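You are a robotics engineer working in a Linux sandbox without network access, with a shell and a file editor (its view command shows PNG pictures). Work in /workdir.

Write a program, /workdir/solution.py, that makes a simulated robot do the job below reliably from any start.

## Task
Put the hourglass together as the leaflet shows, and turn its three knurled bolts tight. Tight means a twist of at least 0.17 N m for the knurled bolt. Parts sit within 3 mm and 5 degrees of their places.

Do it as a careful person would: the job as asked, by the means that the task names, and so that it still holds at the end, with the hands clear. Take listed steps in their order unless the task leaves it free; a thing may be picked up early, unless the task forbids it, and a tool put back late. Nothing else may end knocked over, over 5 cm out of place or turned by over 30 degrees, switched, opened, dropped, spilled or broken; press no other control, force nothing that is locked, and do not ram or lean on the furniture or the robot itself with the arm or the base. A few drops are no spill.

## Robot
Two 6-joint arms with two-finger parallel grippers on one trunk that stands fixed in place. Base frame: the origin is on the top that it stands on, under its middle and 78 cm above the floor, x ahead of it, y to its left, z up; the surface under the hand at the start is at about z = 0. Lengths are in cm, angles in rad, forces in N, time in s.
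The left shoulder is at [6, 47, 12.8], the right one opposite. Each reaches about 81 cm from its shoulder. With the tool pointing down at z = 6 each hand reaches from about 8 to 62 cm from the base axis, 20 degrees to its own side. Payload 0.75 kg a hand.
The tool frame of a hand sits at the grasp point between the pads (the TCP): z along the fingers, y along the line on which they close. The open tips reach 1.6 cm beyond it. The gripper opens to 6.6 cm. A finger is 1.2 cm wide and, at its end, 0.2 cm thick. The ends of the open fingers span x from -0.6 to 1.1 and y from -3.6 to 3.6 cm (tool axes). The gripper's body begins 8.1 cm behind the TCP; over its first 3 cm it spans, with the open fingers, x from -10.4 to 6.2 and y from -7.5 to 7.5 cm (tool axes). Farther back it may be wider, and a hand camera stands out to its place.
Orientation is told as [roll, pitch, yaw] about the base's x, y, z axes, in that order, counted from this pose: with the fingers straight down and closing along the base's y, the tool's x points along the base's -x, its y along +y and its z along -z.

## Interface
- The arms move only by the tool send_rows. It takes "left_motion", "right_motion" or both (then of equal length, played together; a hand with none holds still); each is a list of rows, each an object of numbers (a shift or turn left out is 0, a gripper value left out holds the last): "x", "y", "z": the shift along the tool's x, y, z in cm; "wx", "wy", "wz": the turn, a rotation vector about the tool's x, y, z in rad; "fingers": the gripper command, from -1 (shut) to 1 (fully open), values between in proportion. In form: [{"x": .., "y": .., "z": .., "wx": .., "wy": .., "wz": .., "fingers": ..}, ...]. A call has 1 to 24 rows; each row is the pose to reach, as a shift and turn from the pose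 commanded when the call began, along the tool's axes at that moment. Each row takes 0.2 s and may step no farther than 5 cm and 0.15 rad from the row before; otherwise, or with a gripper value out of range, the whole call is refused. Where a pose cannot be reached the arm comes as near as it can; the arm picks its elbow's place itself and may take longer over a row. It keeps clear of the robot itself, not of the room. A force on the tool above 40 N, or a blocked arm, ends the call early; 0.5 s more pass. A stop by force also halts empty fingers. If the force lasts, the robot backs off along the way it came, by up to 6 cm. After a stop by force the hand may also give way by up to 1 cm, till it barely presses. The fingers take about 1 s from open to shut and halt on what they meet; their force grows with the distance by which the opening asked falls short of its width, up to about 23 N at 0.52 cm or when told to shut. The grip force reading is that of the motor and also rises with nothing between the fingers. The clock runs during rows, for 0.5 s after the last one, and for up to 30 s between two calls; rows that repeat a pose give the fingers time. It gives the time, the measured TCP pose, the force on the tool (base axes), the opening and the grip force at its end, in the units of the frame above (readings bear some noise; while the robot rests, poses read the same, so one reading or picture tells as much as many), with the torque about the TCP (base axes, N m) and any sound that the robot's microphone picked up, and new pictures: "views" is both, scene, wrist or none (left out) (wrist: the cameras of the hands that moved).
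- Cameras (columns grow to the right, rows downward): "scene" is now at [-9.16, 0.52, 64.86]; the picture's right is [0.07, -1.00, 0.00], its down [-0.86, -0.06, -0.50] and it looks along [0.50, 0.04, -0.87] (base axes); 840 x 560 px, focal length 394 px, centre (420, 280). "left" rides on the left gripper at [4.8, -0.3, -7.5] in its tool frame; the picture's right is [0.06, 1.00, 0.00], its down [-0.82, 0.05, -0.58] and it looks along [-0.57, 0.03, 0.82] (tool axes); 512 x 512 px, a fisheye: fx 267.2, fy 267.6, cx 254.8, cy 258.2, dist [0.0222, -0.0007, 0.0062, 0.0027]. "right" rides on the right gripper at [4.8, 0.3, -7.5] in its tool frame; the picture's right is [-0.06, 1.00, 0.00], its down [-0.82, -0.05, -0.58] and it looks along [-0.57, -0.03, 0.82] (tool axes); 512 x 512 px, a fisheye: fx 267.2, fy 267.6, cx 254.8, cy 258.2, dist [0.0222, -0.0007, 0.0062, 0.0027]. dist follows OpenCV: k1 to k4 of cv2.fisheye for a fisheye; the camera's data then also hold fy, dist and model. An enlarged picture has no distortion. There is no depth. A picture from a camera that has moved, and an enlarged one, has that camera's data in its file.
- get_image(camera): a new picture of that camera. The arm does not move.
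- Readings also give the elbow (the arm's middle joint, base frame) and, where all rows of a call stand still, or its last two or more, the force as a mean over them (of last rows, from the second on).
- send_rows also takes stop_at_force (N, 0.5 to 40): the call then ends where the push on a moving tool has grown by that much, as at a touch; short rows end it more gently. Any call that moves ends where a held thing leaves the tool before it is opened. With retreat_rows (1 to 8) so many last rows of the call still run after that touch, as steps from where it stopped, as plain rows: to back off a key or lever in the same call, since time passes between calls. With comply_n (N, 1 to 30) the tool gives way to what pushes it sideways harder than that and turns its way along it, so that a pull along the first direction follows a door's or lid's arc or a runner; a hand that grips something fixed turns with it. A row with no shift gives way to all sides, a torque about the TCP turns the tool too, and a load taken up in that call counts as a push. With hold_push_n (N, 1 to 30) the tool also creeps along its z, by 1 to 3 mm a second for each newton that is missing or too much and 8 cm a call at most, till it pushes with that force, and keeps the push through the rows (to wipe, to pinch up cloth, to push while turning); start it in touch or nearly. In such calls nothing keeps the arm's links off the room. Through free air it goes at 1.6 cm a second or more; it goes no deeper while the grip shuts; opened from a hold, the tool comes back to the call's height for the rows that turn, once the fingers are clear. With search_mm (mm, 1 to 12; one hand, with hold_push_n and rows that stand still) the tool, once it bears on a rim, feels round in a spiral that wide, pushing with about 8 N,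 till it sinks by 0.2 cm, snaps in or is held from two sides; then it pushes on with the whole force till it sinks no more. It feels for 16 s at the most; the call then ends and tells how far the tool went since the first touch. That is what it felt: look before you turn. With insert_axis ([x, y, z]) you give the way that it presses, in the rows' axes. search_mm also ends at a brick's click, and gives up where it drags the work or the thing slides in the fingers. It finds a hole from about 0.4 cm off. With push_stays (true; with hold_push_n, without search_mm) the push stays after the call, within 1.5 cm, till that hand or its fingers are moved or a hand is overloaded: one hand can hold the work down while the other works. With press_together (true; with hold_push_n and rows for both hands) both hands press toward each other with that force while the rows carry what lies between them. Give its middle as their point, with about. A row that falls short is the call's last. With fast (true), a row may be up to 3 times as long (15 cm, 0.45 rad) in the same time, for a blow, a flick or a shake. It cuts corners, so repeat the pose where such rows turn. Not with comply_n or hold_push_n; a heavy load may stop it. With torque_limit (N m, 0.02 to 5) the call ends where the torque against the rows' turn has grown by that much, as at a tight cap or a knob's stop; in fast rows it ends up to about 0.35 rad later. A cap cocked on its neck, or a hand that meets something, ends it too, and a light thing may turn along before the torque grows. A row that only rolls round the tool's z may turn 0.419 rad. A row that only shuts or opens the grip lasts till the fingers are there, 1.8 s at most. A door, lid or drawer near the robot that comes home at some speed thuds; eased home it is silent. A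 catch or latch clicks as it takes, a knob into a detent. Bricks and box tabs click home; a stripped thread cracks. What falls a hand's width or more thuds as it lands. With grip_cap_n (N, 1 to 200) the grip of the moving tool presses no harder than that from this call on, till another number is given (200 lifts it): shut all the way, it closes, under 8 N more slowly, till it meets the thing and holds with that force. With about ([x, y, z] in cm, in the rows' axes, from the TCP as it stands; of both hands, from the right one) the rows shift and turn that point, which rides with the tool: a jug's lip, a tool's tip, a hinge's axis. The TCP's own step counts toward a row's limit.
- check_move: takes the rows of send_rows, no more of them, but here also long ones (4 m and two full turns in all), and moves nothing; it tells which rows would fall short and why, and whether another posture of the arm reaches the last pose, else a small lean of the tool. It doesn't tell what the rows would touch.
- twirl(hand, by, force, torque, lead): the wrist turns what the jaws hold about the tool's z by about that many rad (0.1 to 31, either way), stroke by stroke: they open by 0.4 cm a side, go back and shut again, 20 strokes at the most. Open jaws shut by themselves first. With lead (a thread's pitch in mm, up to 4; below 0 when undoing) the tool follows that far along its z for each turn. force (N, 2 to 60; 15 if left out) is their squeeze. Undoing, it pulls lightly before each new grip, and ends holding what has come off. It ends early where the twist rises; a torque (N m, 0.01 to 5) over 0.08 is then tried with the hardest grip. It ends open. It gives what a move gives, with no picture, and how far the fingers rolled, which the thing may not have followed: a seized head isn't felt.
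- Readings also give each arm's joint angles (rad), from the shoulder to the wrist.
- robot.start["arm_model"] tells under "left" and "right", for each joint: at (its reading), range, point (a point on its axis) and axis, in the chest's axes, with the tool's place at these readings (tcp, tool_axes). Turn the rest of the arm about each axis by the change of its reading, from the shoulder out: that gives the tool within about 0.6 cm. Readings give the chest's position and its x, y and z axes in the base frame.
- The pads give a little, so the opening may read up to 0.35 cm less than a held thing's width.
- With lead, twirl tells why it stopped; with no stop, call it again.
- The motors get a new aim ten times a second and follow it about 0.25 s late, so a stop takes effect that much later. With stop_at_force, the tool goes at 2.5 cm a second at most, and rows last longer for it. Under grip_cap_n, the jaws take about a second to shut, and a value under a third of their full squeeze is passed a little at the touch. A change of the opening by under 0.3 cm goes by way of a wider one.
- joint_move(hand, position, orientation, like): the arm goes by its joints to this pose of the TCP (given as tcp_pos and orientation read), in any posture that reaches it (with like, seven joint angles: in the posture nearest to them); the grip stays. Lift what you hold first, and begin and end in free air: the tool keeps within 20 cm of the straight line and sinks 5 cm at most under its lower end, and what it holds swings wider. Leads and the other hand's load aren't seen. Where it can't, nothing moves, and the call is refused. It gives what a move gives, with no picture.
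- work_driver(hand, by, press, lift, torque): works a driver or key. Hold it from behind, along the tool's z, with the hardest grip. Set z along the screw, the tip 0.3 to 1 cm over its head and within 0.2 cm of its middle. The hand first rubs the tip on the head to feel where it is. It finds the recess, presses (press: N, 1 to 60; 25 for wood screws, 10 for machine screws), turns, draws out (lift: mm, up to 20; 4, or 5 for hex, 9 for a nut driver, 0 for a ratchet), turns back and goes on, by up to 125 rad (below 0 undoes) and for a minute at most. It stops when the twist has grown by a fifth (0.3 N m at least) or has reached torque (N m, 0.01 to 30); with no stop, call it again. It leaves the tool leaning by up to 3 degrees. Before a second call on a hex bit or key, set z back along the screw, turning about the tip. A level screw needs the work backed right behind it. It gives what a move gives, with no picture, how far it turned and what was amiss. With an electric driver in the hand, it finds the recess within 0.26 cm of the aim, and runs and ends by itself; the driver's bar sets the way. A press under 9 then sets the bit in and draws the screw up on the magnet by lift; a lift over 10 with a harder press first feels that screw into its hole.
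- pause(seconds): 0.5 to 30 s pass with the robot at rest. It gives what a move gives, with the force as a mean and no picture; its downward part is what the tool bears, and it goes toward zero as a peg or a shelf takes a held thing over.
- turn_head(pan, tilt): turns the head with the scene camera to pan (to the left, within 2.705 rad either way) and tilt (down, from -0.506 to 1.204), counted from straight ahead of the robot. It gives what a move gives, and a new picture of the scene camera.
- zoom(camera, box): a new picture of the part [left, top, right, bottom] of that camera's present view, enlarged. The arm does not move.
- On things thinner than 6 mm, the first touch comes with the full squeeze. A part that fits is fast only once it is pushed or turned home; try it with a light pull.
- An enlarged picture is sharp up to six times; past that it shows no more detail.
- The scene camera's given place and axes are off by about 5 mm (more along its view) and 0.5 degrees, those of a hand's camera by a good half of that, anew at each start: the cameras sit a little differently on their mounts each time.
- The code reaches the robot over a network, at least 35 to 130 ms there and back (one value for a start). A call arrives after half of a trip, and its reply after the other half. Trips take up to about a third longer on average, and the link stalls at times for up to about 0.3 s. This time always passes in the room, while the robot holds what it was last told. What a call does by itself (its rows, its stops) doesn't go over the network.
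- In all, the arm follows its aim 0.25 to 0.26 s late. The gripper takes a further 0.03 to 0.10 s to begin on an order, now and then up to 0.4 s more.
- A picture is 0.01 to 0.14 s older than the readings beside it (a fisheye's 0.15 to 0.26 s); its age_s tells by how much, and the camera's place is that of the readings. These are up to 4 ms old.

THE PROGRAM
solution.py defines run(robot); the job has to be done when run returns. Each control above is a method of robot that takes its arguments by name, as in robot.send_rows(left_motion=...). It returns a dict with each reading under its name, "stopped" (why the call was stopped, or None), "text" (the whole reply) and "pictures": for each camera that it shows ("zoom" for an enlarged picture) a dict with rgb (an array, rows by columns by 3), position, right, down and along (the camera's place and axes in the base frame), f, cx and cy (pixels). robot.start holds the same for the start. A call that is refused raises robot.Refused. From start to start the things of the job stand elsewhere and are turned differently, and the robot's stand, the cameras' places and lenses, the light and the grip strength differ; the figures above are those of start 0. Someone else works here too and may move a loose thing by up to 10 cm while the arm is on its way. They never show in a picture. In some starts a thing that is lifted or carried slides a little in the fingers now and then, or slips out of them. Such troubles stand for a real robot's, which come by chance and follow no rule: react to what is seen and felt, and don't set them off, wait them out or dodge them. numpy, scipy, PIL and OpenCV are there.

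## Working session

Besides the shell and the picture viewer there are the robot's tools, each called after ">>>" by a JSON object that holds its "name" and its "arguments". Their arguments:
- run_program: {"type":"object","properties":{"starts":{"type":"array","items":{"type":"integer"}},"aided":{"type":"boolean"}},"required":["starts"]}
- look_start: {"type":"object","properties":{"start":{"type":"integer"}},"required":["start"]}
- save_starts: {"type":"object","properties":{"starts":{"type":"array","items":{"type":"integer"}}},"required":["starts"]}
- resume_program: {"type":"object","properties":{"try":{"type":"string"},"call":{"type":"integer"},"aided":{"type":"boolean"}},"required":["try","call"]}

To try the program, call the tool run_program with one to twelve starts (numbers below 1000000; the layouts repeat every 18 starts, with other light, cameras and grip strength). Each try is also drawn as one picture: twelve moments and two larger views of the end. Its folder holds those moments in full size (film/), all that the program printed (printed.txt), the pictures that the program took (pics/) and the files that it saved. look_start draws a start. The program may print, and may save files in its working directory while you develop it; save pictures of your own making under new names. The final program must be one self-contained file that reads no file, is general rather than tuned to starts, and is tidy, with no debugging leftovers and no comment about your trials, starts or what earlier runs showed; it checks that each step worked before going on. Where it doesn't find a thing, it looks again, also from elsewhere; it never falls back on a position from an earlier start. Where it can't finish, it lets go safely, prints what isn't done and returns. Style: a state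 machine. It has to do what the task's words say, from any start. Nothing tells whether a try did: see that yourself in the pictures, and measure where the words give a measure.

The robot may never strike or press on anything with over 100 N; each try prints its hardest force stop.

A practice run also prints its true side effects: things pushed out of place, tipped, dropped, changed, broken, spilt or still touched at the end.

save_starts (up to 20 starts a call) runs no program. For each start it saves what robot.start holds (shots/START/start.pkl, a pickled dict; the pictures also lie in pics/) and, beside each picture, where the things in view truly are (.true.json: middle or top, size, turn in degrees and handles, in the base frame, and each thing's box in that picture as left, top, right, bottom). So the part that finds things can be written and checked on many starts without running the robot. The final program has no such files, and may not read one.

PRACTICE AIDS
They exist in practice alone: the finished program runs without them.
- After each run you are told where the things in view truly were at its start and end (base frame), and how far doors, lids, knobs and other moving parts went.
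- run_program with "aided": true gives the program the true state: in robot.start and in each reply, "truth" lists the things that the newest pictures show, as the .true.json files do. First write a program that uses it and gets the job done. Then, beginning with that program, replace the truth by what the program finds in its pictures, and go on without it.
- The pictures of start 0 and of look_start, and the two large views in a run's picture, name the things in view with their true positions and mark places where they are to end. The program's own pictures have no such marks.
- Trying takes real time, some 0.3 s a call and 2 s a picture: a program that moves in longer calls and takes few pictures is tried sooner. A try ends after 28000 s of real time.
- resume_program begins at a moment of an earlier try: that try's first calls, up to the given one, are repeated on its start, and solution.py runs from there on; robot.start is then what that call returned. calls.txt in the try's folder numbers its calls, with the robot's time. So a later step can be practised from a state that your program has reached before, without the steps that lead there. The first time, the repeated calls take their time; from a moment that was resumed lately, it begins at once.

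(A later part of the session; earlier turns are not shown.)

```bash
cd /workdir; cat src/f_world.py
```

```text
# ---------------------------------------------------------------------------- seeing and finding

class Link:
    """Passes calls to the robot and its readings to the arms."""

    def __init__(self, robot):
        self.robot, self.arms = robot, []

    def call(self, name, **arguments):
        try:
            reply = getattr(self.robot, name)(**arguments)
        except self.robot.Refused as refusal:
            raise Trouble(f"{name} was refused: {refusal}") from refusal
        if "left_tcp_pos" in reply:
            for arm in self.arms:
                arm.update(reply)
        return reply


# A picture with its camera and the readings of that camera's arm.
Shot = namedtuple("Shot", "view camera q")
SIGHT_ERROR = np.diag(np.array([0.012, 0.012, 0.02, 0.0012, 0.0012, 0.002]) ** 2)
LOOSE, SLIDING = (0.25, 0.25, 0.25, 0.05, 0.05, 0.03), (0.3, 0.3, 0, 0, 0, 0.05)
SLIDES = (0.7, -0.7, -1.4, -2.1, -2.8)


class World:
    """The arms, the cameras and the parts, with all that is believed about them."""

    def __init__(self, robot):
        self.link, self.belief, self.chance = Link(robot), Belief(), np.random.default_rng(0)
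        self.arms = self.link.arms = [Arm(self.link, self.belief, side, robot.start) for side in ("left", "right")]
        for arm in self.arms:
            arm.camera = HandCamera(self.belief, arm, robot.start["pictures"][arm.side])
        counts = [(BASE, 1), (PLATE, 1), (PILLAR, 3), (BOLT, 3), (GLASS, 1), (RING, 2)]
        self.parts = [Part(self.belief, f"{kind.name} {i + 1}", kind) for kind, count in counts for i in range(count)]
        self.base, self.scene, self.pan, self.clutter = self.parts[0], None, None, []

    def other(self, arm):
        return self.arms[arm is self.arms[0]]

    def turn_head(self, pan, tilt):
        if pan != self.pan:
            picture = self.link.call("turn_head", pan=pan, tilt=tilt)["pictures"]["scene"]
            self.scene, self.pan = SceneCamera(self.belief, picture), pan

    def shoot(self, camera, balls=None):
        """A new picture with the robot blanked out, enlarged on these balls if any are given."""
        back, whole, reach = inverse(camera.at()), camera.whole, 200.0
        if balls is None:
            picture = self.link.call("get_image", camera=camera.name)["pictures"][camera.name]
        else:
            C = apply(back, balls[:, :3])
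            U, distance = whole.project(C), np.linalg.norm(C, axis=1)
            pad = (whole.focal[0] * (balls[:, 3] + 0.7) / distance)[:, None]
            low, high, reach = (U - pad).min(0), (U + pad).max(0), distance.max() + 6
            half = whole.size * np.clip(((high - low) / whole.size).max(), 1 / 6, 0.6) / 2
            centre = np.clip((low + high) / 2, half, whole.size - half)
            box = [int(c) for c in (*(centre - half), *(centre + half))]
            picture = self.link.call("zoom", camera=camera.name, box=box)["pictures"]["zoom"]
        view = View(picture, camera.table_tone)
        for arm in self.arms:
            tool, own = back @ arm.at(), camera is arm.camera
            for side, (first, last) in itertools.product((-1, 1), ((0, 3), (2, 5), (4, 7))):
                if norm(tool[:3, 3]) < reach:
                    view.blank(apply(tool, finger_corners(arm.gap, side, first, last, 0.12 if own else 0.2)))
            for *middle, radius in [] if own else arm.balls()[2 * len(FINGER_BALLS):]:
                middle = apply(back, middle)
                if radius < norm(middle) < reach:
                    view.blank(middle + np.array(circle(1.1 * radius, 0, 12)) @ turn_onto(UP, middle).T)
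        return Shot(view, camera, None if camera is self.scene else camera.arm.q)

    def sight(self, shot, part):
        """A part in a picture, fitted from where it is believed to be; None if too little of it would show."""
        def relation(x):
            return inverse(shot.camera.at(x, shot.q)) @ part.at(x) @ pose(part.kind.middle)

        slopes = self.belief.slopes(relation, shot.camera.blocks() + part.blocks())
        back = inverse(shot.camera.at(q=shot.q))
        blockers = [(p.kind.screen, back @ p.at()) for p in self.parts
                    if p.known and p is not part and norm(p.middle() - part.middle()) < 22]
        sight = Sight(shot.view, part.kind, relation(None), slopes @ self.belief.cov @ slopes.T + SIGHT_ERROR, blockers)
        return None if sight.trace.count < 20 else (sight.solve(self.chance), relation, slopes)

    def take_in(self, shots, part, least):
        """Fits a part to pictures in turn. Gives the merits of the fits, and for each picture
        True if the part is there, False if it is not and None if it would be hidden."""
        merits, verdicts = [], []
        for shot in shots:
            found = self.sight(shot, part)
            if found is None:
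                verdicts.append(None)
                continue
            sight, relation, slopes = found
            merits.append(sight.merit())
            verdicts.append(sight.support >= least and sight.surprise <= 6 and sight.trace.count >= 15)
            if verdicts[-1]:
                self.belief.absorb(relation, slopes, sight)
        return merits, verdicts

    def study(self, part, *shots, least=0.45):
        """Takes in what pictures show of a part. True if it is there, False if not, None if it is hidden.

        A part that fits poorly may have been jolted, and a held pillar may have slid far along its axis.
        So it is looked for once more in a wider range, at one pose that suits all of the pictures.
        """
        before = self.belief.saved()
        merits, verdicts = self.take_in(shots, part, least)
        if min(merits, default=1) < 0.7:
            options = [(max(sum(merits) + 0.15, 0.45), verdicts, self.belief.saved())]
            slides = SLIDES if part.kind is PILLAR and part.parent in self.arms else ()
            for order, slide in [(order, 0) for order in itertools.permutations(shots)] + [(shots, s) for s in slides]:
                self.belief.restore(before)
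                self.belief.loosen(part.name, part.freedom, slide * UP)
                merits, verdicts = self.take_in(order, part, least)
                options += [(sum(merits) - 0.05 * bool(slide), verdicts, self.belief.saved())] * any(verdicts)
            _, verdicts, best = max(options, key=by_cost)
            self.belief.restore(best)
        return any(verdicts) if set(verdicts) != {None} else None

    def look(self, cameras, parts, balls=None):
        shots = [self.shoot(camera, balls) for camera in cameras]
        return [self.study(part, *shots) for part in parts]

    def confirm(self, part, shots, rule):
        """Whether a part passes a rule on how many of the nearest pictures show it and how many miss it."""
        nearest = sorted(shots, key=lambda shot: norm(shot.camera.at(q=shot.q)[:3, 3] - part.middle()))
        before, verdicts = self.belief.saved(), []
        for shot in nearest:
            if len(verdicts) - verdicts.count(None) < 5:
                verdicts.append(self.study(part, shot))
        passed = rule(verdicts.count(True), verdicts.count(False))
        if not passed:
            self.belief.restore(before)
        return passed

    def showing(self, shot, part, hidden):
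        """How much of a part's material shows where it is believed to be; hidden if the robot covers it."""
        T = inverse(shot.camera.at(q=shot.q)) @ part.at()
        U = shot.view.project(apply(T, part.kind.stencil[:part.kind.inside]))[None]
        if not shot.view.shows(U).all():
            return hidden
        return float(part.kind.material(shot.view.tones(sample(shot.view.smooth, U))).mean())

    def sway(self, frame, amount):
        """Allows for a push on the frame's top, which shifts and twists the plate and leans the pillars."""
        for shift, turn in (((amount, 0, 0), 0), ((0, amount, 0), 0), ((0, 0, 0), amount / SEAT_RADIUS)):
            motion = {}
            for part in frame:
                T = part.at()
                moved = shift + turn * np.cross(UP, T[:3, 3] - self.base.at()[:3, 3])
                parts = (moved, turn * UP) if part.kind is PLATE else (0 * UP, np.cross(UP, moved) / 12.4)
                motion[part.name] = (np.array(parts) @ T[:3, :3]).ravel()
            self.belief.stir(motion)

    def rate(self, kind, origins, R, shots):
        """How well the pictures agree with a part at each origin, turned by R."""
        total, weight = np.zeros(len(origins)), np.full(len(origins), 0.3)
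        for shot, mask in shots:
            T, axes = shot.camera.at(q=shot.q), R.T[None]
            if kind.turned:
                side = unit(np.cross(R[:, 2], T[:3, 3] - origins - R @ kind.middle))
                axes = np.stack([side, np.cross(R[:, 2], side), 0 * side + R[:, 2]], 1)
            U = shot.view.project(apply(inverse(T), origins[:, None] + kind.stencil @ axes))
            shown = shot.view.shows(U)
            found = sample(mask, U) * shown
            inside, outside = (found[:, part].sum(1) / np.maximum(shown[:, part].sum(1), 1)
                               for part in (slice(kind.inside), slice(kind.inside, None)))
            share = shown.mean(1) ** 3 * (2 if shot.camera is self.scene else 1)
            total, weight = total + share * (inside - outside), weight + share
        return total / weight

    def find(self, kind, shots, stances):
        """Likely poses for a part of this kind, the best first. Stances are its poses over the origin."""
        masked = [(shot, shot.view.mask(kind.material)) for shot in shots]
        grid = np.stack(np.meshgrid(np.arange(2, 58.0), np.arange(-36, 48.0), [0.0]), -1).reshape(-1, 3)
        fine = np.stack(np.meshgrid(*[np.linspace(-0.6, 0.6, 5)] * 2, [0.0]), -1).reshape(-1, 3)
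        found = []
        for T in stances:
            origins = grid + T[:3, 3]
            near = origins[self.rate(kind, origins, T[:3, :3], masked[:3]) > 0.05]
            if len(near):
                near = near[np.argsort(-self.rate(kind, near, T[:3, :3], masked))[:30]]
                near = (near[:, None] + fine).reshape(-1, 3)
                found += zip(self.rate(kind, near, T[:3, :3], masked), (pose(p, T[:3, :3]) for p in near))
        return [T for score, T in sorted(found, key=lambda f: -f[0]) if score > 0.25]

    def has_room(self, kind, T):
        """Whether a part at T would be clear of the fixtures and of the parts that are known."""
        taken = np.vstack([FIXTURES] + [p.cylinders() for p in self.parts if p.known])
        return gaps(np.c_[apply(T, kind.balls[:, :3]), kind.balls[:, 3]], taken).min() > -0.4

    def locate(self, parts, shots):
        """Finds parts of one kind as they are laid out, or else as they may have fallen."""
        for fallen in (False, True)[any(part.fallen for part in parts):]:
            missing, tried = [part for part in parts if not part.known], []
            for T in self.find(parts[0].kind, shots, stances(parts[0].kind, fallen)) if missing else []:
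                middle = apply(T, parts[0].kind.middle)
                if (missing and len(tried) < len(parts) + 4 and all(norm(middle - other) > 2 for other in tried)
                        and self.has_room(parts[0].kind, T)):
                    tried.append(middle)
                    missing = missing[self.try_at(missing[0], T, shots, fallen):]

    def try_at(self, part, T, shots, fallen):
        """Puts a part at about T, and keeps it there if the pictures bear that out."""
        kind = part.kind
        if fallen:
            part.put(T, [0.6, 0.6, 0.6, 0.12, 0.12, 0.12], LOOSE, pivot=kind.middle)
        else:
            tilt = 0.02 if kind.level else 0.004
            part.put(T, [0.5, 0.5, 0.3 if kind is GLASS else 0.05, tilt, tilt, 0.01 if kind.turned else 0.1],
                     np.add(SLIDING, (0, 0, 0, tilt, tilt, 0)))
        part.known = self.confirm(part, shots, proven if fallen else likely)
        part.fallen |= fallen and part.known
        return part.known

    def find_base(self, whole):
        """Finds the base in the scene camera, turned so that its holes, or the pillars in them, show best."""
        base, before = self.base, heading(self.base.at()) if self.base.name in self.belief.slots else 0.0
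        frame = [p for p in self.parts if p.known and p.parent is base and p.kind in (PILLAR, PLATE)]
        for T in self.find(BASE, [whole], stances(BASE))[:1]:
            base.put(T @ pose(R=rot_z(before)), [0.5, 0.5, 0.02, 0.002, 0.002, 0.1], SLIDING)
            close = self.shoot(self.scene, base.balls())
            self.study(base, close, least=0.3)
            T, turns = base.at(), np.linspace(-THIRD / 2, THIRD / 2, 120, False) * (3 if frame else 1)
            if frame:
                spots = np.vstack([apply(inverse(T) @ p.at(), p.kind.stencil[:p.kind.inside]) for p in frame])
                view, merit = whole.view, cv2.GaussianBlur(whole.view.mask(walnut), (0, 0), 2)
            else:
                spots = SEATS + 2.4 * UP
                view, merit = close.view, -tone(cv2.GaussianBlur(close.view.smooth, (0, 0), 5))[..., 0]
            U = view.project(apply(inverse(self.scene.at()) @ T, [spots @ rot_z(a).T for a in turns]))
            best = turns[(sample(merit, U).mean(1) - 0.03 * np.abs(turns)).argmax()]
            base.put(T @ pose(R=rot_z(best)), [0.3, 0.3, 0.02, 0.002, 0.002, 0.04], SLIDING)
            if self.study(base, close):
                return True
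        base.known = False
        return False

    def map_clutter(self, view):
        """Distances to whatever else stands on the table: low stands, and tall things at its edges."""
        grid = np.stack(np.meshgrid(np.arange(0, 80, 0.5), np.arange(-60, 60, 0.5), [0.0]), -1)[:, :, 0]
        U = view.project(apply(inverse(self.scene.at()), grid))
        tones, shown = view.tones(sample(view.smooth, U)), view.shows(U)
        pale = shown & (tones[..., 2] < -0.14) & (tones[..., 1] < -0.05) & (tones[..., 0] > -0.6)
        green = shown & (marble(tones) > 0.5)
        apart = np.linalg.norm(grid - self.base.at()[:3, 3], axis=-1) > 9.5
        for part in self.parts:
            if part.known and part.kind is GLASS:
                pale &= np.linalg.norm(grid - part.at()[:3, 3], axis=-1) > 3
        self.clutter = []
        for cells, height, pad in ((pale & apart, 4.0, 0.0), (green & apart, 13.0, 1.5),
                                   (pale & (grid[..., 0] > 54) & (np.abs(grid[..., 1]) < 25), 27.0, 0.0)):
            cells = cv2.morphologyEx(cells.astype(np.uint8), cv2.MORPH_OPEN, np.ones((7, 7), np.uint8))
            self.clutter.append((np.minimum(cv2.distanceTransform(1 - cells, cv2.DIST_L2, 5) / 2 - pad, 50), height))

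    def clutter_gap(self, balls):
        cells = np.clip((balls[:, :2] + (0, 60)) * 2, 0, (159, 239)).astype(int)
        return min([50.0] + [(np.hypot(np.maximum(distance[cells[:, 1], cells[:, 0]], 0),
                                       np.maximum(balls[:, 2] - height, 0)) - balls[:, 3]).min()
                             for distance, height in self.clutter])


# The camera post and the feet of the arms, as rows of middle, axis, radius and half length.
FIXTURES = np.array([(0, 0, 1.5, 0, 0, 1, 5.5, 1.5), (0, 0, 35, 0, 0, 1, 3, 35)] + [
    (6, y, z, 0, 0, 1, radius, z) for y in (-47, 47) for radius, z in ((11, 1.5), (7.5, 9))], float)


def gaps(balls, cylinders):
    """The gap between each ball and each cylinder; below zero where they overlap."""
    d = balls[:, None, :3] - cylinders[:, :3]
    along = (d * cylinders[:, 3:6]).sum(-1)
    out = np.sqrt(np.maximum((d * d).sum(-1) - along ** 2, 0)) - cylinders[:, 6]
    along = np.abs(along) - cylinders[:, 7]
    return np.minimum(np.maximum(out, along), 0) + np.hypot(np.maximum(out, 0), np.maximum(along, 0)) - balls[:, 3:]


def ball_gap(a, b):
    return (np.linalg.norm(a[:, None, :3] - b[:, :3], axis=-1) - a[:, 3:] - b[:, 3]).min()


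# Rules on how many pictures show a part and how many miss it, from the strictest down.

def proven(shown, missed):
    return shown >= max(missed, 2)


def likely(shown, missed):
    return shown >= min(missed, 2)


def possible(shown, missed):
    return shown > 0 or missed < 3


def stances(kind, fallen=False):
    """The poses over the origin in which a part is laid out, or in which it may stand, lie or lean
    on the table, a stand or the base."""
    turns = [0] if kind is not PLATE else np.linspace(0, THIRD, 10, False)
    found = [pose(UP * level, rot_z(a)) for a in turns for level in [kind.level] + [0, 1.6, 2.5, 4] * fallen]
    rests = [(tilt, 0) for tilt in kind.tilts] + [(tilt, 1.6) for tilt in kind.tilts[:1]]
    for (tilt, level), a in itertools.product(rests * fallen, np.linspace(0, 2 * math.pi, 32, False)):
        R = rot_z(a) @ rot_y(tilt)
        lowest = ((kind.balls[:, :3] - kind.middle) @ R[2] - kind.balls[:, 3]).min()
        found.append(pose(UP * (level - lowest) - R @ kind.middle, R))
    return found
```

```bash
cd /workdir; cat src/g_plan.py
```

```text
# ---------------------------------------------------------------------------- planning moves

DETOUR = 40


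class Room:
    """What one arm has to keep clear of, as things stand now."""

    def __init__(self, world, arm, ignore=()):
        self.world, self.arm = world, arm
        parts = [p for p in world.parts if p.known and p not in ignore and p is not arm.load]
        self.cylinders = np.vstack([FIXTURES] + [p.cylinders() for p in parts])
        self.partner, self.load = world.other(arm).balls(), None
        if arm.load is not None:
            balls = arm.load.balls()
            self.load = np.c_[apply(inverse(arm.at()), balls[:, :3]), balls[:, 3]]

    def parts_gap(self, q, gap=None):
        """The hand's least gap to the parts and the fixtures."""
        return gaps(self.arm.balls(q, gap), self.cylinders).min()

    def gap(self, q, gap=None):
        """The least gap of the arm and its load to anything at all."""
        balls = self.arm.balls(q, gap)
        if self.load is not None:
            balls = np.vstack([balls, np.c_[apply(self.arm.at(q=q), self.load[:, :3]), self.load[:, 3]]])
        return min(gaps(balls, self.cylinders).min(), (balls[:, 2] - balls[:, 3]).min(),
                   self.world.clutter_gap(balls), ball_gap(balls, self.partner) - 2.5)

    def route(self, goal, gap=None):
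        """The shortest clear way to the readings goal. A load is carried as low as it can be."""
        arm, gap = self.arm, max(self.arm.gap, gap or 0)
        point = TIP if self.load is None else (inverse(arm.at()) @ arm.load.at())[:3, 3]
        start, end = apply(arm.at(), point), apply(arm.at(q=goal), point)
        ends, across = (self.gap(arm.q, gap), self.gap(goal, gap)), unit(np.cross(end - start, UP))
        if ball_gap(arm.balls(goal, gap), self.partner) < 4:
            return None
        ways, low = [()], min(start[2], end[2])
        for rise, aside, inset in itertools.product((0, 2, 4, 7, 10, 13, 17, 21, 26), (0, -6, 6, -12, 12, -19, 19),
                                                    (0, 0.15, 0.35)):
            vias = [start + inset * (end - start), end + inset * (start - end)]
            ways.append([np.r_[via[:2], low + rise] + aside * across for via in vias])

        def cost(vias):
            corners = np.array([start, *vias, end])
            height = corners[:, 2].max() * (0 if self.load is None else 3)
            return np.linalg.norm(np.diff(corners, axis=0), axis=1).sum() + height

        for margin in (2.5, 1.2):
            for vias in sorted(ways, key=cost):
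                if self.passes(vias, start, end, ends, margin):
                    path = arm.line(goal, vias, point)
                    if path is not None and all(self.clears(q, gap, point, start, end, ends, margin) for q in path):
                        return path
        return None

    def passes(self, vias, start, end, ends, margin):
        """A quick test of the leading point alone."""
        corners = np.array([start, *vias, end])
        P = np.linspace(corners[:-1], corners[1:], 10).reshape(-1, 3)
        return (gaps(np.c_[P, 0 * P[:, 0]], self.cylinders).min(1) > self.needed(P, start, end, ends, margin)).all()

    def clears(self, q, gap, point, start, end, ends, margin):
        return self.gap(q, gap) > self.needed(apply(self.arm.at(q=q), point), start, end, ends, margin)

    @staticmethod
    def needed(P, start, end, ends, margin):
        """The gap to keep: the margin, or less close to a start or an end that is narrow itself."""
        near = [gap + 0.2 * np.linalg.norm(P - at, axis=-1) for gap, at in zip(ends, (start, end))]
        return np.minimum(np.minimum(*near), margin) - 0.3


def try_travel(world, arm, goal, gap=None):
    """Takes an arm to the readings goal if there is a clear way, and tells whether there was."""
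    if arm.adrift and Room(world, arm).gap(arm.q) > 0.5:
        arm.jump(arm.q)
    path = None if goal is None else Room(world, arm).route(goal, gap)
    if path is not None:
        arm.follow(path, gap)
    return path is not None


def travel(world, arm, goal, gap=None):
    """Takes an arm to the readings goal by a clear way. If it has to, the other arm makes room, or it goes round."""
    partner = world.other(arm)
    if not (try_travel(world, arm, goal, gap) or any(
            try_travel(world, mover, mover.home) and try_travel(world, arm, goal, gap) for mover in (partner, arm))):
        raise Trouble(f"no clear way for the {arm.side} arm")


def withdraw(world, arm, distance):
    """Draws the open fingers up or back from what stands between them."""
    room, T, options = Room(world, arm), arm.at(), []
    for way, tilt, share in itertools.product((UP, unit(UP - T[:3, 2]), -T[:3, 2]), (0, 0.15, -0.15, 0.3), (1, 0.6)):
        goal = arm.joints_for(shifted(T @ pose(TIP, rot_y(-tilt)) @ pose(-TIP), way * distance * share))
        path = arm.line(goal, pace=0.9) if arm.leeway(goal) > 0.03 else None
        if path is not None:
            clear = np.array([room.gap(q) for q in path])
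            options.append((np.minimum(clear, 2).mean() + 3 * min(clear.min(), 0.5) - abs(tilt) + share, path))
    if not options:
        raise Trouble(f"the {arm.side} arm cannot draw back")
    arm.follow(max(options, key=by_cost)[1])


def draw_out(world, arm, least):
    """Takes a hand out from among the parts until it has this gap to them; a load goes straight up."""
    for _ in range(6 if arm.load is not None else 2):
        if Room(world, arm).gap(arm.q) > least:
            return
        if arm.load is None:
            withdraw(world, arm, 4)
        else:
            arm.glide(shifted(arm.at(), 3 * UP), (inverse(arm.at()) @ arm.load.at())[:3, 3], pace=0.6, free=False)


def go_home(world, arm):
    draw_out(world, arm, 1.2)
    if arm.adrift or np.abs(arm.q - arm.home).max() > 0.1:
        travel(world, arm, arm.home)


def bearing(arm, point):
    return math.atan2(point[1] - arm.shoulder[1], point[0] - arm.shoulder[0])


def facing(arm, point, turn, elevation, distance, roll=0.0):
    """Readings at which the hand's camera looks past the fingertips at a point, turned from its bearing."""
    R = tool_axes(bearing(arm, point) + turn, math.pi / 2 - elevation - 0.25) @ rot_z(roll)
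    eye = point - distance * R @ rot_y(-0.25)[:, 2]
    return arm.joints_for(pose(eye - R @ arm.camera.mount[:3, 3], R))


def sight_lines(points, eye):
    """Balls of no size along the lines from these points to an eye, from a little way off the points."""
    lines = np.linspace(points + 2.6 * unit(eye - points), eye, 14).reshape(-1, 3)
    return np.c_[lines, 0 * lines[:, 0]]


def vantages(world, arm, points, camera):
    """Readings from which an arm sees these points well, and from another side than the camera; the best first."""
    room, middle, worker = Room(world, arm), points.mean(0), world.other(arm)
    theirs = unit((camera.at()[:3, 3] - middle) * (1, 1, 0))
    blocking = np.vstack([FIXTURES] + [p.cylinders() for p in world.parts[1:] if p.known and p is not worker.load])
    hand, options = worker.balls(), []
    for view in itertools.product(np.linspace(-1.5, 1.5, 13), (0.2, 0.35, 0.5, 0.7, 0.9), (21, 26, 32)):
        q = facing(arm, middle, *view)
        if arm.leeway(q) < 0.1:
            continue
        eye = arm.camera.at(q=q)[:3, 3]
        lines = sight_lines(points, eye)
        free = min(gaps(lines, blocking).min(), ball_gap(lines, hand), world.clutter_gap(lines) + 0.5)
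        cost = (3 * (unit(eye - middle) @ theirs) ** 2 + view[1] + view[2] / 15 + 2 * max(1 - free, 0)
                + 0.5 * np.abs(q - arm.q).max())
        options.append((cost, q))
    for _, q in sorted(options, key=by_cost):
        if room.gap(q, 6.6) > 3 and ball_gap(arm.balls(q, 6.6), hand) > 7:
            yield q


def post_watcher(world, arm, points, camera):
    """Sends an arm to watch these points from another side than the camera, if there is a place and a way."""
    return any(try_travel(world, arm, q, 6.6) for q in itertools.islice(vantages(world, arm, points, camera), 4))


def grasps(kind, tilt):
    """Poses of the tool that hold a part, in the part's frame, with their pitch. A lying part is held askew."""
    pitches = kind.grip.pitches * (tilt < 0.9) + (0.75, 0.95, 1.15) * (tilt > 0.2) + (1.5,) * (tilt > 0.9)
    pitches += (1.9, 2.3) * (tilt > 1.7)
    turns = [(a, 0) for a in np.linspace(0, 2 * math.pi, 24, False)] if kind.turned else \
        list(itertools.product((0, THIRD, -THIRD), (0, math.pi)))
    for pitch, (about_part, about_grip) in itertools.product(pitches, turns):
        s = math.sin(min(pitch, 1.5))
        hold = pose(kind.grip.point + UP * 0.5 * s, tool_axes(about_grip, pitch)) @ pose(UP * 0.7 * s * s - TIP)
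        yield pitch, pose(R=rot_z(about_part)) @ hold


def hover_over(kind, at, grasp):
    """How far the tool must rise from this grasp to be well above a part at this pose."""
    return (apply(at, kind.balls[:, :3])[:, 2] + kind.balls[:, 3]).max() - apply(at @ grasp, TIP)[2] + 2.5


def awkwardness(room, T, rises, gap, least=0.1):
    """How poor the tool pose T is, with these rises above it; infinite if it will not do at all."""
    arm = room.arm
    path = [arm.joints_for(shifted(T, UP * rise)) for rise in rises]
    leeway = min(arm.leeway(q) for q in path)
    if leeway < max(0.5 * least + 0.04, 0.02):
        return math.inf
    balls = arm.balls(path[0], gap)
    clear = min(room.parts_gap(q, gap) for q in path)
    if clear < least or (balls[:, 2] - balls[:, 3]).min() < -0.1:
        return math.inf
    body = gaps(balls[-len(BODY_BALLS) - 6:], room.cylinders).min()
    return (3 * max(1.5 - clear, 0) + max(3 - body, 0) + max(1.5 - room.world.clutter_gap(balls), 0)
            + 10 * max(0.2 - leeway, 0) + 0.25 * abs(path[0][5]) + 0.5 * abs(path[0][3]) + 2 * max(0.6 - path[0][4], 0)
            + 3 * max(1.45 - path[-1][2], 0) + 10 * max(path[0][2] - 2.45, 0))


def best_spin(room, kind, goal, grasp, rises, least=0.1, whim=0):
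    """The cost and the tool pose of the best way to hold a part at its goal, with the hand's camera
    seeing it go in; whim varies the choice."""
    options, foot = [], goal[None, :3, 3] + UP * 2 * rises[1]
    for a in np.linspace(0, 2 * math.pi, 24 if kind.turned else 3, False):
        T = goal @ pose(R=rot_z(a)) @ grasp
        eye = (T @ room.arm.camera.mount)[:3, 3] + UP * 2 * rises[1]
        blind = ramp(gaps(sight_lines(foot, eye), room.cylinders).min(), 0.8, -0.2)
        cost = awkwardness(room, T, rises, kind.grip.width + 1.2, least)
        options.append((cost + 4 * blind + whim * room.world.chance.random(), T))
    return min(options, key=by_cost)


def plan_grasp(world, part, at, goal, rises, whim=0):
    """The cost, the arm and the grasp with which a part at this pose is best taken to its goal.

    A grasp that only serves to lay the part down elsewhere costs a DETOUR.
    """
    best, kind = (math.inf, None, None), part.kind
    for arm in world.arms:
        room, placing = Room(world, arm, [part]), {}
        bias = 0.02 * norm(at[:3, 3] - goal[:3, 3]) + 1.5 * whim * world.chance.random()
        for pitch, grasp in grasps(kind, lean(at)):
            hover = max(hover_over(kind, at, grasp), kind.grip.rise)
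            cost = awkwardness(room, at @ grasp, (0, hover), kind.grip.opening) + bias + whim * world.chance.random()
            if cost < best[0]:
                key = pitch if kind.turned else grasp.tobytes()
                if key not in placing:
                    placing[key] = min(best_spin(room, kind, goal, grasp, rises, -0.05)[0], DETOUR)
                best = min(best, (cost + placing[key] + 3 * max(pitch - 0.75, 0), arm, grasp), key=by_cost)
    return best


def plan_rest(world, arm, goal, rises):
    """The tool pose that sets the held part on a free spot of the table, best on one from which it can be
    taken to its goal. A slender part is laid on its side, as flat as the hand allows."""
    room, part = Room(world, arm), arm.load
    kind, grasp = part.kind, inverse(part.at()) @ arm.at()
    spin, turns = rot_z(-math.atan2(grasp[1, 2], grasp[0, 2])), np.linspace(0, 2 * math.pi, 12, False)
    for tilt in (1.5, 1.35, 1.2, 1.0, 0.7) if kind.level else (0,):
        options = []
        for x, y, turn in itertools.product(range(14, 50, 5), range(-33, 38, 5), turns):
            R = rot_z(turn) @ rot_y(tilt) @ spin
            balls = np.c_[kind.balls[:, :3] @ R.T, kind.balls[:, 3]]
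            spot = (x, y, (balls[:, 3] - balls[:, 2]).max())
            balls[:, :3] += spot
            if min(gaps(balls, room.cylinders).min(), world.clutter_gap(balls)) > 2:
                options.append((awkwardness(room, pose(spot, R) @ grasp, (0, 3), kind.grip.opening), pose(spot, R)))
        options = sorted((option for option in options if option[0] < math.inf), key=by_cost)
        if options:
            return min(((cost + plan_grasp(world, part, at, goal, rises)[0], at @ grasp)
                        for cost, at in options[::len(options) // 40 + 1]), key=by_cost)[1]
    raise Trouble(f"no free spot for the {kind.name}")


def over_head(arm, head, rise, pitch):
    return pose(head + rise * UP, tool_axes(bearing(arm, head), pitch))


def plan_turning(world, head):
    """The arm and the tool's pitch for turning a bolt from above; the tool leans only if it must."""
    options = []
    for arm, pitch in itertools.product(world.arms, (0, 0.025, 0.05, 0.08, 0.12)):
        leeway = min(arm.leeway(arm.joints_for(over_head(arm, head, *stop))) for stop in (HEAD_HOVER, (0.4, pitch)))
        if leeway > 0.03:
            options.append((40 * pitch - leeway, arm, pitch))
    if not options:
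        raise Trouble("no way to turn the bolt")
    return min(options, key=by_cost)[1:]
```

```bash
cd /workdir; sed -n 1,290p src/h_job.py
```

```text
# ---------------------------------------------------------------------------- the job

# One step of the leaflet: the kind of part, the step whose part guides it (None: the base), its place
# on that part, how deep it goes in, and how far off centre it may be when it does.
Step = namedtuple("Step", "name kind on place depth slack")
STEPS = ([Step("lower ring", RING, None, UP * 1.8, 0.7, 0.08), Step("sand glass", GLASS, None, UP * 2.4, 1.1, 0.08),
          Step("upper ring", RING, 1, UP * 10.1, 1.1, 0.08)]
         + [Step(f"pillar {k + 1}", PILLAR, None, seat + UP * 1.8, 0.7, 0.08) for k, seat in enumerate(SEATS)]
         + [Step("top plate", PLATE, None, UP * 14.2, 0.7, 0.08)]
         + [Step(f"bolt {k + 1}", BOLT, 3 + k, UP * 0, 13.1, 0.08) for k in range(3)])
HOVER = 2.0

# Where the hand cameras look from (turn, elevation, distance, roll), and for each new search the
# head's pan and how far from the base the hands look.
VIEWS = ((0, 0.95, 41, 0), (0.7, 0.8, 42, 0), (0, 1.15, 33, 0.9), (0, 1.15, 33, -0.9), (-0.7, 0.8, 42, 0),
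         (0, 0.65, 46, 0))
SEARCHES = ((0.0, (0, 0, 0)), (0.35, (-4, 14, 0)), (-0.35, (8, -10, 0)), (0.0, (14, 10, 0)))

# The bolts: how far they screw down, how far the hand follows for each rad, how far they surely turn freely,
# the wrist's roll either way, and the twists that tell a seated head, that are enough, and that are ample
# (N m, beyond the wrist's friction).
THREAD, LEAD, FREE_TURN, SWING = 0.5, 0.018, 33.0, 2.4
SEATED, ENOUGH, AMPLE = 0.085, 0.18, 0.26
MOST_SETBACKS, MOST_PECKS, MOST_STROKES = 7, 20, 24


class Job:
    """The state machine. Each state is a method that does its work and names the next state."""

    def __init__(self, robot):
        self.world, self.state = World(robot), "begin"
        self.fitted, self.turned, self.tight = [None] * len(STEPS), [0.0] * len(STEPS), {}
        self.shots, self.twists, self.drags, self.strokes = [], [], [], 0
        self.index = self.setbacks = self.searches = self.pecks = 0
        self.arm = self.part = self.grasp = self.pitch = None

    def run(self):
        while self.state:
            try:
                self.state = getattr(self, self.state)()
            except (Trouble, np.linalg.LinAlgError) as trouble:
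                print(f"setback at the {self.step.name}: {trouble}")
                self.setbacks += 1
                self.state = ("recover" if self.setbacks < MOST_SETBACKS else
                              "give_up" if self.setbacks < MOST_SETBACKS + 3 else "report")

    # ------------------------------------------------------------------------ the step at hand

    @property
    def step(self):
        return STEPS[self.index]

    def support(self):
        return self.world.base if self.step.on is None else self.fitted[self.step.on]

    def goal(self):
        return self.support().at() @ pose(self.step.place)

    def rises(self):
        return 0, self.step.depth / 2, self.step.depth + HOVER

    def mouth(self):
        """Two points over the mouth of the part's place."""
        return apply(self.goal(), np.outer(self.step.depth + np.array([0.2, 1.5]), UP))

    def miss(self):
        """The part's offset from its place, in the axes of that place."""
        return inverse(self.goal()) @ self.part.at()

    def in_place(self):
        miss, kind = self.miss(), self.part.kind
        askew = 0 if kind.turned else abs(wrap(heading(miss), THIRD))
        return (norm(apply(miss, kind.middle)[:2]) < 0.6 and max(lean(miss), askew) < 0.1
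                and -0.3 - THREAD * (kind is BOLT) < miss[2, 3] < 0.3)

    def upright(self):
        """The part's turn about its axis, with the lean taken out and its holes over the pillars."""
        R = self.miss()[:3, :3]
        R = turn_onto(R[:, 2], UP) @ R
        return R if self.part.kind.turned else rot_z(-wrap(heading(R), THIRD)) @ R

    def tool_for(self, height):
        """The tool pose that holds the part upright, so high over its place."""
        return self.goal() @ pose(UP * height, self.upright()) @ inverse(self.part.at()) @ self.arm.at()

    def foot(self):
        """The held part's lower end, in the tool's frame."""
        return (inverse(self.arm.at()) @ self.part.at())[:3, 3]

    def height(self):
        """How high the part stands over the mouth of its place."""
        return self.miss()[2, 3] - self.step.depth

    def off_centre(self):
        """How far the part is from the middle of its place, as a share of the step's slack."""
        miss = self.miss()
        askew = 0 if self.part.kind.turned else wrap(heading(miss), THIRD) * SEAT_RADIUS / 2
        return math.hypot(norm(miss[:2, 3]), askew) / self.step.slack

    def frame(self):
        """The pillars and the plate, as far as they are in place."""
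        return [p for p in self.fitted if p is not None and p.kind in (PILLAR, PLATE)]

    def watch(self, close=False, push=0.0):
        """Both hands look at the part and at what stands round its place; close up, at a bolt's tip alone.

        push is how far the hand may have moved the top of the work. Tells whether both were seen.
        """
        world, part = self.world, self.part
        if self.arm.load is part:
            world.belief.loosen(part.name, [0.02, 0.02, 0.02, 0.004, 0.004, 0.003])
        high = part.kind in (PLATE, BOLT)
        marks = [world.base] + (self.frame() if high else [self.support()] * (self.step.on is not None))
        world.belief.loosen(world.base.name, np.multiply(SLIDING, push))
        world.sway(marks[1:] if part.kind is BOLT else [], 0.02 + push)
        for mark in marks[1:]:
            lean_by = 0.002 + push / 12 * (part.kind is not BOLT)
            world.belief.loosen(mark.name, [0, 0, 0, lean_by, lean_by, 0] if mark.kind is not PLATE else np.zeros(6))
        balls = np.vstack([p.balls() for p in marks + [part]])
        mouth = self.mouth()[0]
        balls = balls[balls[:, 2] > mouth[2] - 6] if high else balls[balls[:, 2] < mouth[2] + 5]
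        if close and part.kind is BOLT:
            marks, balls = [marks[-1], self.support()], np.array([[*mouth, 2]])
        seen = world.look([self.arm.camera, world.other(self.arm).camera], marks + [part], balls)
        return seen[-1] and any(seen[:-1])

    def watch_surely(self, **options):
        if not (self.watch(**options) or self.watch(push=0.3)):
            raise Trouble(f"the {self.part.kind.name} or its place is not to be seen")

    def glance(self):
        """Checks in the scene camera that the loose parts still stand where they stood."""
        shot = self.world.shoot(self.world.scene)
        for part in self.world.parts:
            if part.known and part.parent is None and part.showing > 0.6:
                if self.world.showing(shot, part, 1.0) < 0.15:
                    raise Trouble(f"a {part.kind.name} has been moved")

    # ------------------------------------------------------------------------ finding the parts

    def begin(self):
        for arm in self.world.arms:
            arm.jump(arm.home)
        return "find_base"

    def find_base(self):
        world, base = self.world, self.world.base
        world.turn_head(SEARCHES[self.searches % len(SEARCHES)][0], 1.05)
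        self.shots = [world.shoot(world.scene)]
        if not (base.known and world.study(base, world.shoot(world.scene, base.balls()))):
            self.searches += not world.find_base(self.shots[0])
            if not base.known:
                raise Trouble("the base is not to be seen")
        world.map_clutter(self.shots[0].view)
        return "tour"

    def tour(self):
        """Each free hand looks from several sides; the base tells how its arm and camera truly stand."""
        world, shots = self.world, []
        centre = world.base.middle() + SEARCHES[self.searches % len(SEARCHES)][1]
        for arm in (arm for arm in world.arms if arm.load is None):
            seen = []
            for view in VIEWS:
                q = facing(arm, centre, *view)
                if arm.leeway(q) > 0.06 and Room(world, arm).gap(q) > 4:
                    arm.swing(q, 6.6)
                    shot = world.shoot(arm.camera)
                    seen += [shot] * (world.study(world.base, shot) is not False)
            arm.swing(arm.home)
            arm.calibrated |= len(seen) > 1
            if not arm.calibrated:
                raise Trouble(f"the {arm.side} camera does not find the base")
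            shots.append(seen)
        self.shots += [shot for pair in itertools.zip_longest(*shots) for shot in pair if shot]
        return "survey"

    def survey(self):
        """Checks the parts that are known against the new pictures and searches for the others."""
        world = self.world
        for part in world.parts[1:]:
            if part.known and part.parent not in world.arms:
                rule = possible if part in self.fitted else proven if part.fallen else likely
                part.known = world.confirm(part, self.shots, rule)
        self.fitted = [part if part is not None and part.known else None for part in self.fitted]
        for kind, parts in itertools.groupby(world.parts[1:], lambda p: p.kind):
            world.locate([part for part in parts if not part.known], self.shots)
        for part in world.parts:
            part.showing = world.showing(self.shots[0], part, 0.0) if part.known else 0.0
        world.map_clutter(self.shots[0].view)
        self.shots = []
        return "choose"

    # ------------------------------------------------------------------------ fitting a part

    def choose(self):
        world = self.world
        if None not in self.fitted:
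            return "choose_bolt"
        if self.arm is not None and self.arm.load is not None:
            return "carry" if self.setbacks < 4 else "set_down"
        self.index = self.fitted.index(None)
        loose = [p for p in world.parts if p.kind is self.step.kind and p.known and p not in self.fitted]
        for self.part in loose:
            if self.in_place():
                return "accept"
        if not loose:
            self.searches += 1
            raise Trouble(f"no {self.step.kind.name} is to be seen")
        self.glance()
        plans = [(*plan_grasp(world, part, at, self.goal(), self.rises(), self.setbacks), part, at)
                 for part in loose for at in part.ways_up()]
        cost, arm, self.grasp, self.part, at = min(plans, key=by_cost)
        if cost == math.inf:
            raise Trouble(f"no way to take hold of the {self.step.kind.name}")
        self.arm, self.part.offset = arm, self.part.offset @ inverse(self.part.at()) @ at
        return "approach"

    def approach(self):
        world, arm, part = self.world, self.arm, self.part
        hover = hover_over(part.kind, part.at(), self.grasp)
        go_home(world, world.other(arm))
        travel(world, arm, arm.joints_for(shifted(part.at() @ self.grasp, UP * hover)), part.kind.grip.opening)
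        for rise, within in ((hover - 1.8, 0.25), (0, 0.2), (0, 0.12)):
            if not world.look([arm.camera], [part])[0]:
                raise Trouble(f"the {part.kind.name} is not where it was")
            arm.settle(shifted(part.at() @ self.grasp, UP * rise), within=within)
        return "grip"

    def grip(self):
        """Shuts the fingers, a little higher up if they catch on something wider, and lifts the part."""
        world, arm, part, grip = self.world, self.arm, self.part, self.part.kind.grip
        if not arm.shut(part.kind):
            arm.open(grip.opening)
            arm.settle(shifted(part.at() @ self.grasp, 0.25 * UP), within=0.08)
            if not arm.shut(part.kind):
                raise Trouble(f"the fingers did not close on the {part.kind.name}")
        part.put(part.at(), [0.12, 0.12, 0.1, 0.03, 0.03, 0.01 if part.kind.turned else 0.04], LOOSE, arm, grip.point)
        arm.load = part
        arm.glide(shifted(arm.at(), UP * (grip.rise + 0.3)), self.foot(), pace=0.8)
        return "carry"

    def check_hold(self):
        """Sees how the part sits in the fingers, and lifts it by as much as it has slid down in them."""
        world, arm, part, before = self.world, self.arm, self.part, self.part.at()[2, 3]
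        shots = world.shoot(arm.camera), world.shoot(world.scene, part.balls() + (0, 0, -1, 1))
        if not world.study(part, *shots):
            world.belief.loosen(part.name, [0.5, 0.5, 0.8, 0.2, 0.2, 0.1])
            if not world.study(part, *shots):
                raise Trouble(f"the {part.kind.name} is not to be seen in the hand")
        if part.at()[2, 3] < before - 0.5:
            arm.glide(shifted(arm.at(), UP * (before - part.at()[2, 3])), self.foot(), pace=0.8)

    def carry(self):
        world, arm, part = self.world, self.arm, self.part
        self.check_hold()
        draw_out(world, arm, -0.3)
        self.glance()
        cost, T = best_spin(Room(world, arm), part.kind, self.goal(), inverse(part.at()) @ arm.at(), self.rises(),
                            -0.3, self.setbacks)
        if cost == math.inf:
            self.setbacks += 1
            return "set_down"
        travel(world, arm, arm.joints_for(shifted(T, UP * self.rises()[-1])))
        post_watcher(world, world.other(arm), self.mouth(), arm.camera)
        self.watch_surely()
        self.pecks = 0
        return "align"

    def align(self):
        """Stands the part upright, a little above its place."""
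        for _ in range(3):
            T = self.tool_for(self.step.depth + 1.1)
            if awkwardness(Room(self.world, self.arm), T, (0,), None, -0.6) == math.inf:
                raise Trouble(f"the {self.part.kind.name} sits too askew in the hand")
            self.arm.settle(T, self.foot(), 0.2, pace=0.7)
            self.watch_surely()
            if lean(self.miss()) < 0.045 and self.off_centre() < 5:
                break
        return "centre"

    def centre(self):
        """Inches down to just above the mouth, until the part is seen to be over its middle."""
        seen = False
        for _ in range(14):
            if self.arm.presses():
                return "peck"
            if not (self.off_centre() < 1 and 0 < self.height() < 0.35):
                self.arm.inch(self.tool_for(self.step.depth + max(self.height() - 0.4, 0.2)), self.foot())
```

```bash
cd /workdir; sed -n 290,560p src/h_job.py
```

```text
                self.arm.inch(self.tool_for(self.step.depth + max(self.height() - 0.4, 0.2)), self.foot())
                seen = False
            elif seen:
                break
            else:
                self.watch_surely(close=True)
                seen = True
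        return "enter"

    def enter(self):
        """Lowers the part by small steps, so that it barely presses if it meets the rim."""
        stalls = 0
        for _ in range(8):
            before = self.height()
            if before > 0.05 and self.off_centre() > 2:
                self.arm.inch(self.tool_for(self.step.depth + before), self.foot())
                continue
            self.arm.inch(self.tool_for(self.step.depth + before - 0.25), self.foot())
            stalls += 0.1 > self.height() > before - 0.05
            if self.height() < -0.35 or stalls == 2 or self.arm.presses():
                break
        self.watch_surely(close=True, push=0.05)
        return "peck" if self.height() > -0.27 else "feed" if self.part.kind is BOLT else "insert"

    def peck(self):
        """Lifts the part straight off the rim for another try; now and then it is watched from a new side."""
        arm, watcher, self.pecks = self.arm, self.world.other(self.arm), self.pecks + 1
        if self.pecks > MOST_PECKS:
            raise Trouble(f"the {self.part.kind.name} does not go in")
        on_rim = -0.8 < self.height() < 0.1 and lean(self.miss()) < 0.05
        arm.ease()
        if not on_rim:
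            arm.glide(shifted(arm.at(), UP * max(0.9 - self.height(), 0.8)), self.foot(), pace=0.6, free=False)
        for _ in range(5):
            if self.height() < 0.1:
                arm.inch(shifted(arm.at(), 0.3 * UP), self.foot())
        if self.pecks % 4 == 0:
            post_watcher(self.world, watcher, self.mouth(), watcher.camera)
        self.watch_surely(close=on_rim and self.pecks % 4 > 0, push=0.05)
        return "centre" if lean(self.miss()) < 0.05 else "align"

    def lower(self, height, within):
        """Takes the part down to this height over its seat, and tells whether it got there."""
        arm, T = self.arm, self.tool_for(height)
        if arm.leeway(arm.joints_for(T)) < 0.015:
            return False
        arm.glide(T, self.foot(), pace=0.5, free=height > 1)
        for _ in range(3):
            if self.miss()[2, 3] > height + within and arm.force[2] < 7:
                arm.inch(shifted(arm.at(), -0.2 * UP), self.foot())
        return self.miss()[2, 3] < height + 0.6

    def insert(self):
        self.lower(0, 0.05)
        self.watch(push=0.05)
        return "release" if self.miss()[2, 3] < 0.28 else "peck"

    def feed(self):
        """Lets a bolt down its pillar by stages, to a little above its seat."""
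        for stages in ((11.6, 8.8, 6.0, 3.2), (0.6,)):
            sunk = all(self.lower(height, 0.4) for height in stages)
            self.watch(push=0.2)
            if not sunk:
                break
        return "release" if self.miss()[2, 3] < 3.5 else "peck"

    def release(self):
        world, arm, part = self.world, self.arm, self.part
        arm.ease()
        T, arm.load = part.at(), None
        arm.open(part.kind.grip.width + 1.2)
        part.put(self.goal() @ pose(R=self.upright()), [0.06, 0.06, 0.15, 0.02, 0.02, 0.01], LOOSE, self.support())
        withdraw(world, arm, hover_over(part.kind, part.at(), inverse(T) @ arm.at()))
        self.watch_surely(push=0.2 if part.kind is BOLT else 0.05)
        if not self.in_place():
            raise Trouble(f"the {part.kind.name} does not sit in its place")
        return "accept"

    def accept(self):
        """From now on the part is held by its place."""
        kind = self.part.kind
        tilt = 0.004 if kind is PILLAR else 0.002
        freedom = (0.15, 0.15, 0, 0, 0, 0.03) if kind is PLATE else (0, 0, 0.2 * (kind is BOLT), 0.015, 0.015, 0)
        self.part.put(self.goal() @ pose(R=self.upright()), [0.03, 0.03, 0.04, tilt, tilt, 0.01], freedom, self.support())
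        self.fitted[self.index], self.setbacks, self.searches = self.part, 0, 0
        return "choose"

    # ------------------------------------------------------------------------ tightening the bolts

    def choose_bolt(self):
        loose = [i for i, step in enumerate(STEPS) if step.kind is BOLT and i not in self.tight]
        if not loose:
            return "inspect"
        self.index, self.part, self.strokes = loose[0], self.fitted[loose[0]], 0
        self.arm, self.pitch = plan_turning(self.world, self.head())
        return "reach_head"

    def reach_head(self):
        world, arm = self.world, self.arm
        go_home(world, world.other(arm))
        travel(world, arm, arm.joints_for(over_head(arm, self.head(), *HEAD_HOVER)), BOLT.grip.opening)
        for rise, pitch in (HEAD_HOVER, (0, self.pitch)):
            self.watch_head()
            arm.settle(over_head(arm, self.head(), rise, pitch), UP, 0.25)
        self.twists, self.drags = [], []
        return "spin"

    def head(self):
        """The point of the bolt's axis at which the tool turns it, with the fingertips just clear of the plate."""
        return apply(self.part.at(), UP * (HEAD_GRIP - self.miss()[2, 3]))

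    def watch_head(self):
        """Finds the bolt's head and the work under it, which may have slid on the table."""
        world, frame = self.world, self.frame()
        world.sway(frame, 0.05)
        for slid in (0.25, 1.5, 4):
            world.belief.loosen(world.base.name, np.multiply(SLIDING, slid))
            if any(world.look([self.arm.camera], [frame[-1], world.base, self.part, *frame[:-1]])[:3:2]):
                return
        raise Trouble("the bolt's head is not to be seen")

    def centre_on_head(self, point):
        """Brings this point of the tool onto the bolt's axis."""
        arm = self.arm
        for _ in range(3):
            self.watch_head()
            T = pose(self.head(), arm.at()[:3, :3]) @ pose(-point)
            if (np.abs((inverse(T) @ arm.at())[:3, 3]) < (0.12, 0.15, 0.22)).all():
                return
            arm.settle(T, UP, 0.1)

    def roll_back(self, roll):
        """Turns the open fingers back to this roll, after raising them if they have sunk close to the plate."""
        arm = self.arm
        for _ in range(3):
            if arm.at()[2, 3] < self.head()[2] - 0.25:
                arm.inch(shifted(arm.at(), 0.25 * UP), UP)
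        arm.roll(-roll - arm.sign * arm.aim[5])

    def take_head(self, roll, point):
        """Rolls the wrist back and grips the head anew, leaning on it so that the thread draws the hand along.

        Gives the twist that the wrist's friction takes.
        """
        arm, self.strokes = self.arm, self.strokes + 1
        if self.strokes > MOST_STROKES:
            raise Trouble("the bolt does not get tight")
        self.roll_back(roll)
        self.drags.append(abs(arm.torque[2]))
        self.centre_on_head(point)
        if not arm.shut(BOLT):
            raise Trouble("the fingers did not close on the bolt's head")
        arm.ease(0.6)
        return np.median(self.drags)

    def leave_head(self, turned_along):
        """Opens the fingers. The bolt has sunk, and the base may have turned with it by about this angle."""
        self.arm.open(BOLT.grip.width + 1.2)
        base, belief = self.world.base, self.world.belief
        seat = apply(inverse(base.at()), self.part.middle())
        belief.loosen(self.part.name, [0, 0, 0.07, 0, 0, 0])
        belief.stir({base.name: turned_along * np.r_[np.cross(seat, UP), UP]})

    def spin(self):
        """One long stroke while the bolt runs free; it goes by smaller steps toward the seat."""
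        arm, friction = self.arm, self.take_head(SWING, np.array([0.12, 0, 0]))
        left, twists = 2 * SWING, [0.0, 0.0]
        while left > 0.01 and min(twists[-2:]) < SEATED and twists[-1] < 1.6 * SEATED:
            angle = min(left, SWING if self.turned[self.index] + SWING < FREE_TURN else 0.3)
            arm.roll(angle, LEAD)
            twists.append(arm.torque[2] - friction)
            left, self.turned[self.index] = left - angle, self.turned[self.index] + angle
        seated = twists[-1] > SEATED
        self.leave_head(0.08 * seated)
        self.twists = []
        return "tighten" if seated else "spin"

    def tighten(self):
        """One short stroke by small steps, with the head in the middle of the pads, until they slip on it."""
        point = TIP * (0.85, 0, 0)
        arm, friction, twists = self.arm, self.take_head(0.5, point), []
        while len(twists) < 6 and max(twists, default=0) < AMPLE and sum(t > ENOUGH for t in twists) < 3:
            arm.wring(0.125, point)
            twists.append(arm.torque[2] - friction)
        self.leave_head(0.12)
        self.twists.append(max(twists))
        return "spin" if max(twists) < SEATED else "judge"

    def judge(self):
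        """A bolt is tight when it has held against two strokes with enough twist and its head is down."""
        arm, twists = self.arm, self.twists
        self.watch_head()
        held = len(twists) > 1 and min(twists[-2:]) > 0.75 * ENOUGH and max(twists[-3:]) > ENOUGH
        if not (held or twists[-1] > AMPLE) or self.miss()[2, 3] > -THREAD / 2:
            return "tighten"
        self.tight[self.index], self.setbacks = max(twists[-3:]), 0
        self.roll_back(0.0)
        withdraw(self.world, arm, 4)
        return "choose_bolt"

    # ------------------------------------------------------------------------ setbacks and the end

    def recover(self):
        """Takes stock of the hands and clears the view, to look everything over anew."""
        for arm in self.world.arms:
            if not arm.holds():
                if arm.load is not None:
                    self.lose(arm)
                if arm.gap < 6:
                    arm.open(self.part.kind.grip.opening)
        for arm in sorted(self.world.arms, key=lambda arm: arm is not self.arm):
            go_home(self.world, arm)
        return "find_base"

    def lose(self, arm):
        """A part has left the fingers. If it was over its place, it is looked for there first."""
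        part, arm.load = arm.load, None
        near = norm(self.miss()[:2, 3]) < 2.5
        part.put(self.goal() @ pose(R=self.upright()), [0.3, 0.3, 0.3, 0.08, 0.08, 0.05], LOOSE, pivot=part.kind.middle)
        part.known, part.fallen = near, True

    def set_down(self):
        """Lays the held part on a free spot of the table."""
        world, arm, part = self.world, self.arm, self.part
        T = plan_rest(world, arm, self.goal(), self.rises())
        travel(world, arm, arm.joints_for(shifted(T, 3 * UP)))
        arm.glide(T, pace=0.6, free=False)
        arm.ease()
        part.put(part.at(), LOOSE, LOOSE, pivot=part.kind.middle)
        arm.load, part.fallen, part.showing = None, True, 0.0
        arm.open(part.kind.grip.opening)
        return "recover" if self.setbacks < MOST_SETBACKS else "give_up"

    def give_up(self):
        for arm in self.world.arms:
            if arm.holds():
                return "set_down"
            arm.load = None
            arm.open(float(np.clip(arm.gap, 4.8, 6.6)))
            go_home(self.world, arm)
        return "report"

    def inspect(self):
        """With the hands clear, a last look at the whole work."""
        world = self.world
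        for arm in sorted(world.arms, key=lambda arm: arm is not self.arm):
            go_home(world, arm)
        world.belief.loosen(world.base.name, np.multiply(SLIDING, 0.3))
        shots = [world.shoot(world.scene, np.vstack([part.balls() for part in world.parts]))]
        for arm in world.arms:
            post_watcher(world, arm, world.base.middle() + np.outer([7, 12], UP), world.other(arm).camera)
            shots.append(world.shoot(arm.camera))
            go_home(world, arm)
        for shot in shots:
            world.study(world.base, shot)
        for self.index, self.part in enumerate(self.fitted):
            if not (world.confirm(self.part, shots, possible) and self.in_place()):
                print(f"the last look does not show the {self.step.name} in its place")
        return "report"

    def report(self):
        undone = [f"the {step.name} is not in place" for step, part in zip(STEPS, self.fitted) if part is None]
        undone += [f"{step.name} is not tight" for i, step in enumerate(STEPS) if step.kind is BOLT and i not in self.tight]
        twists = ", ".join(f"{twist:.2f}" for twist in self.tight.values())
        print("not done: " + "; ".join(undone) if undone else f"done; the bolts took {twists} N m")
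        return None


def run(robot):
    Job(robot).run()
```

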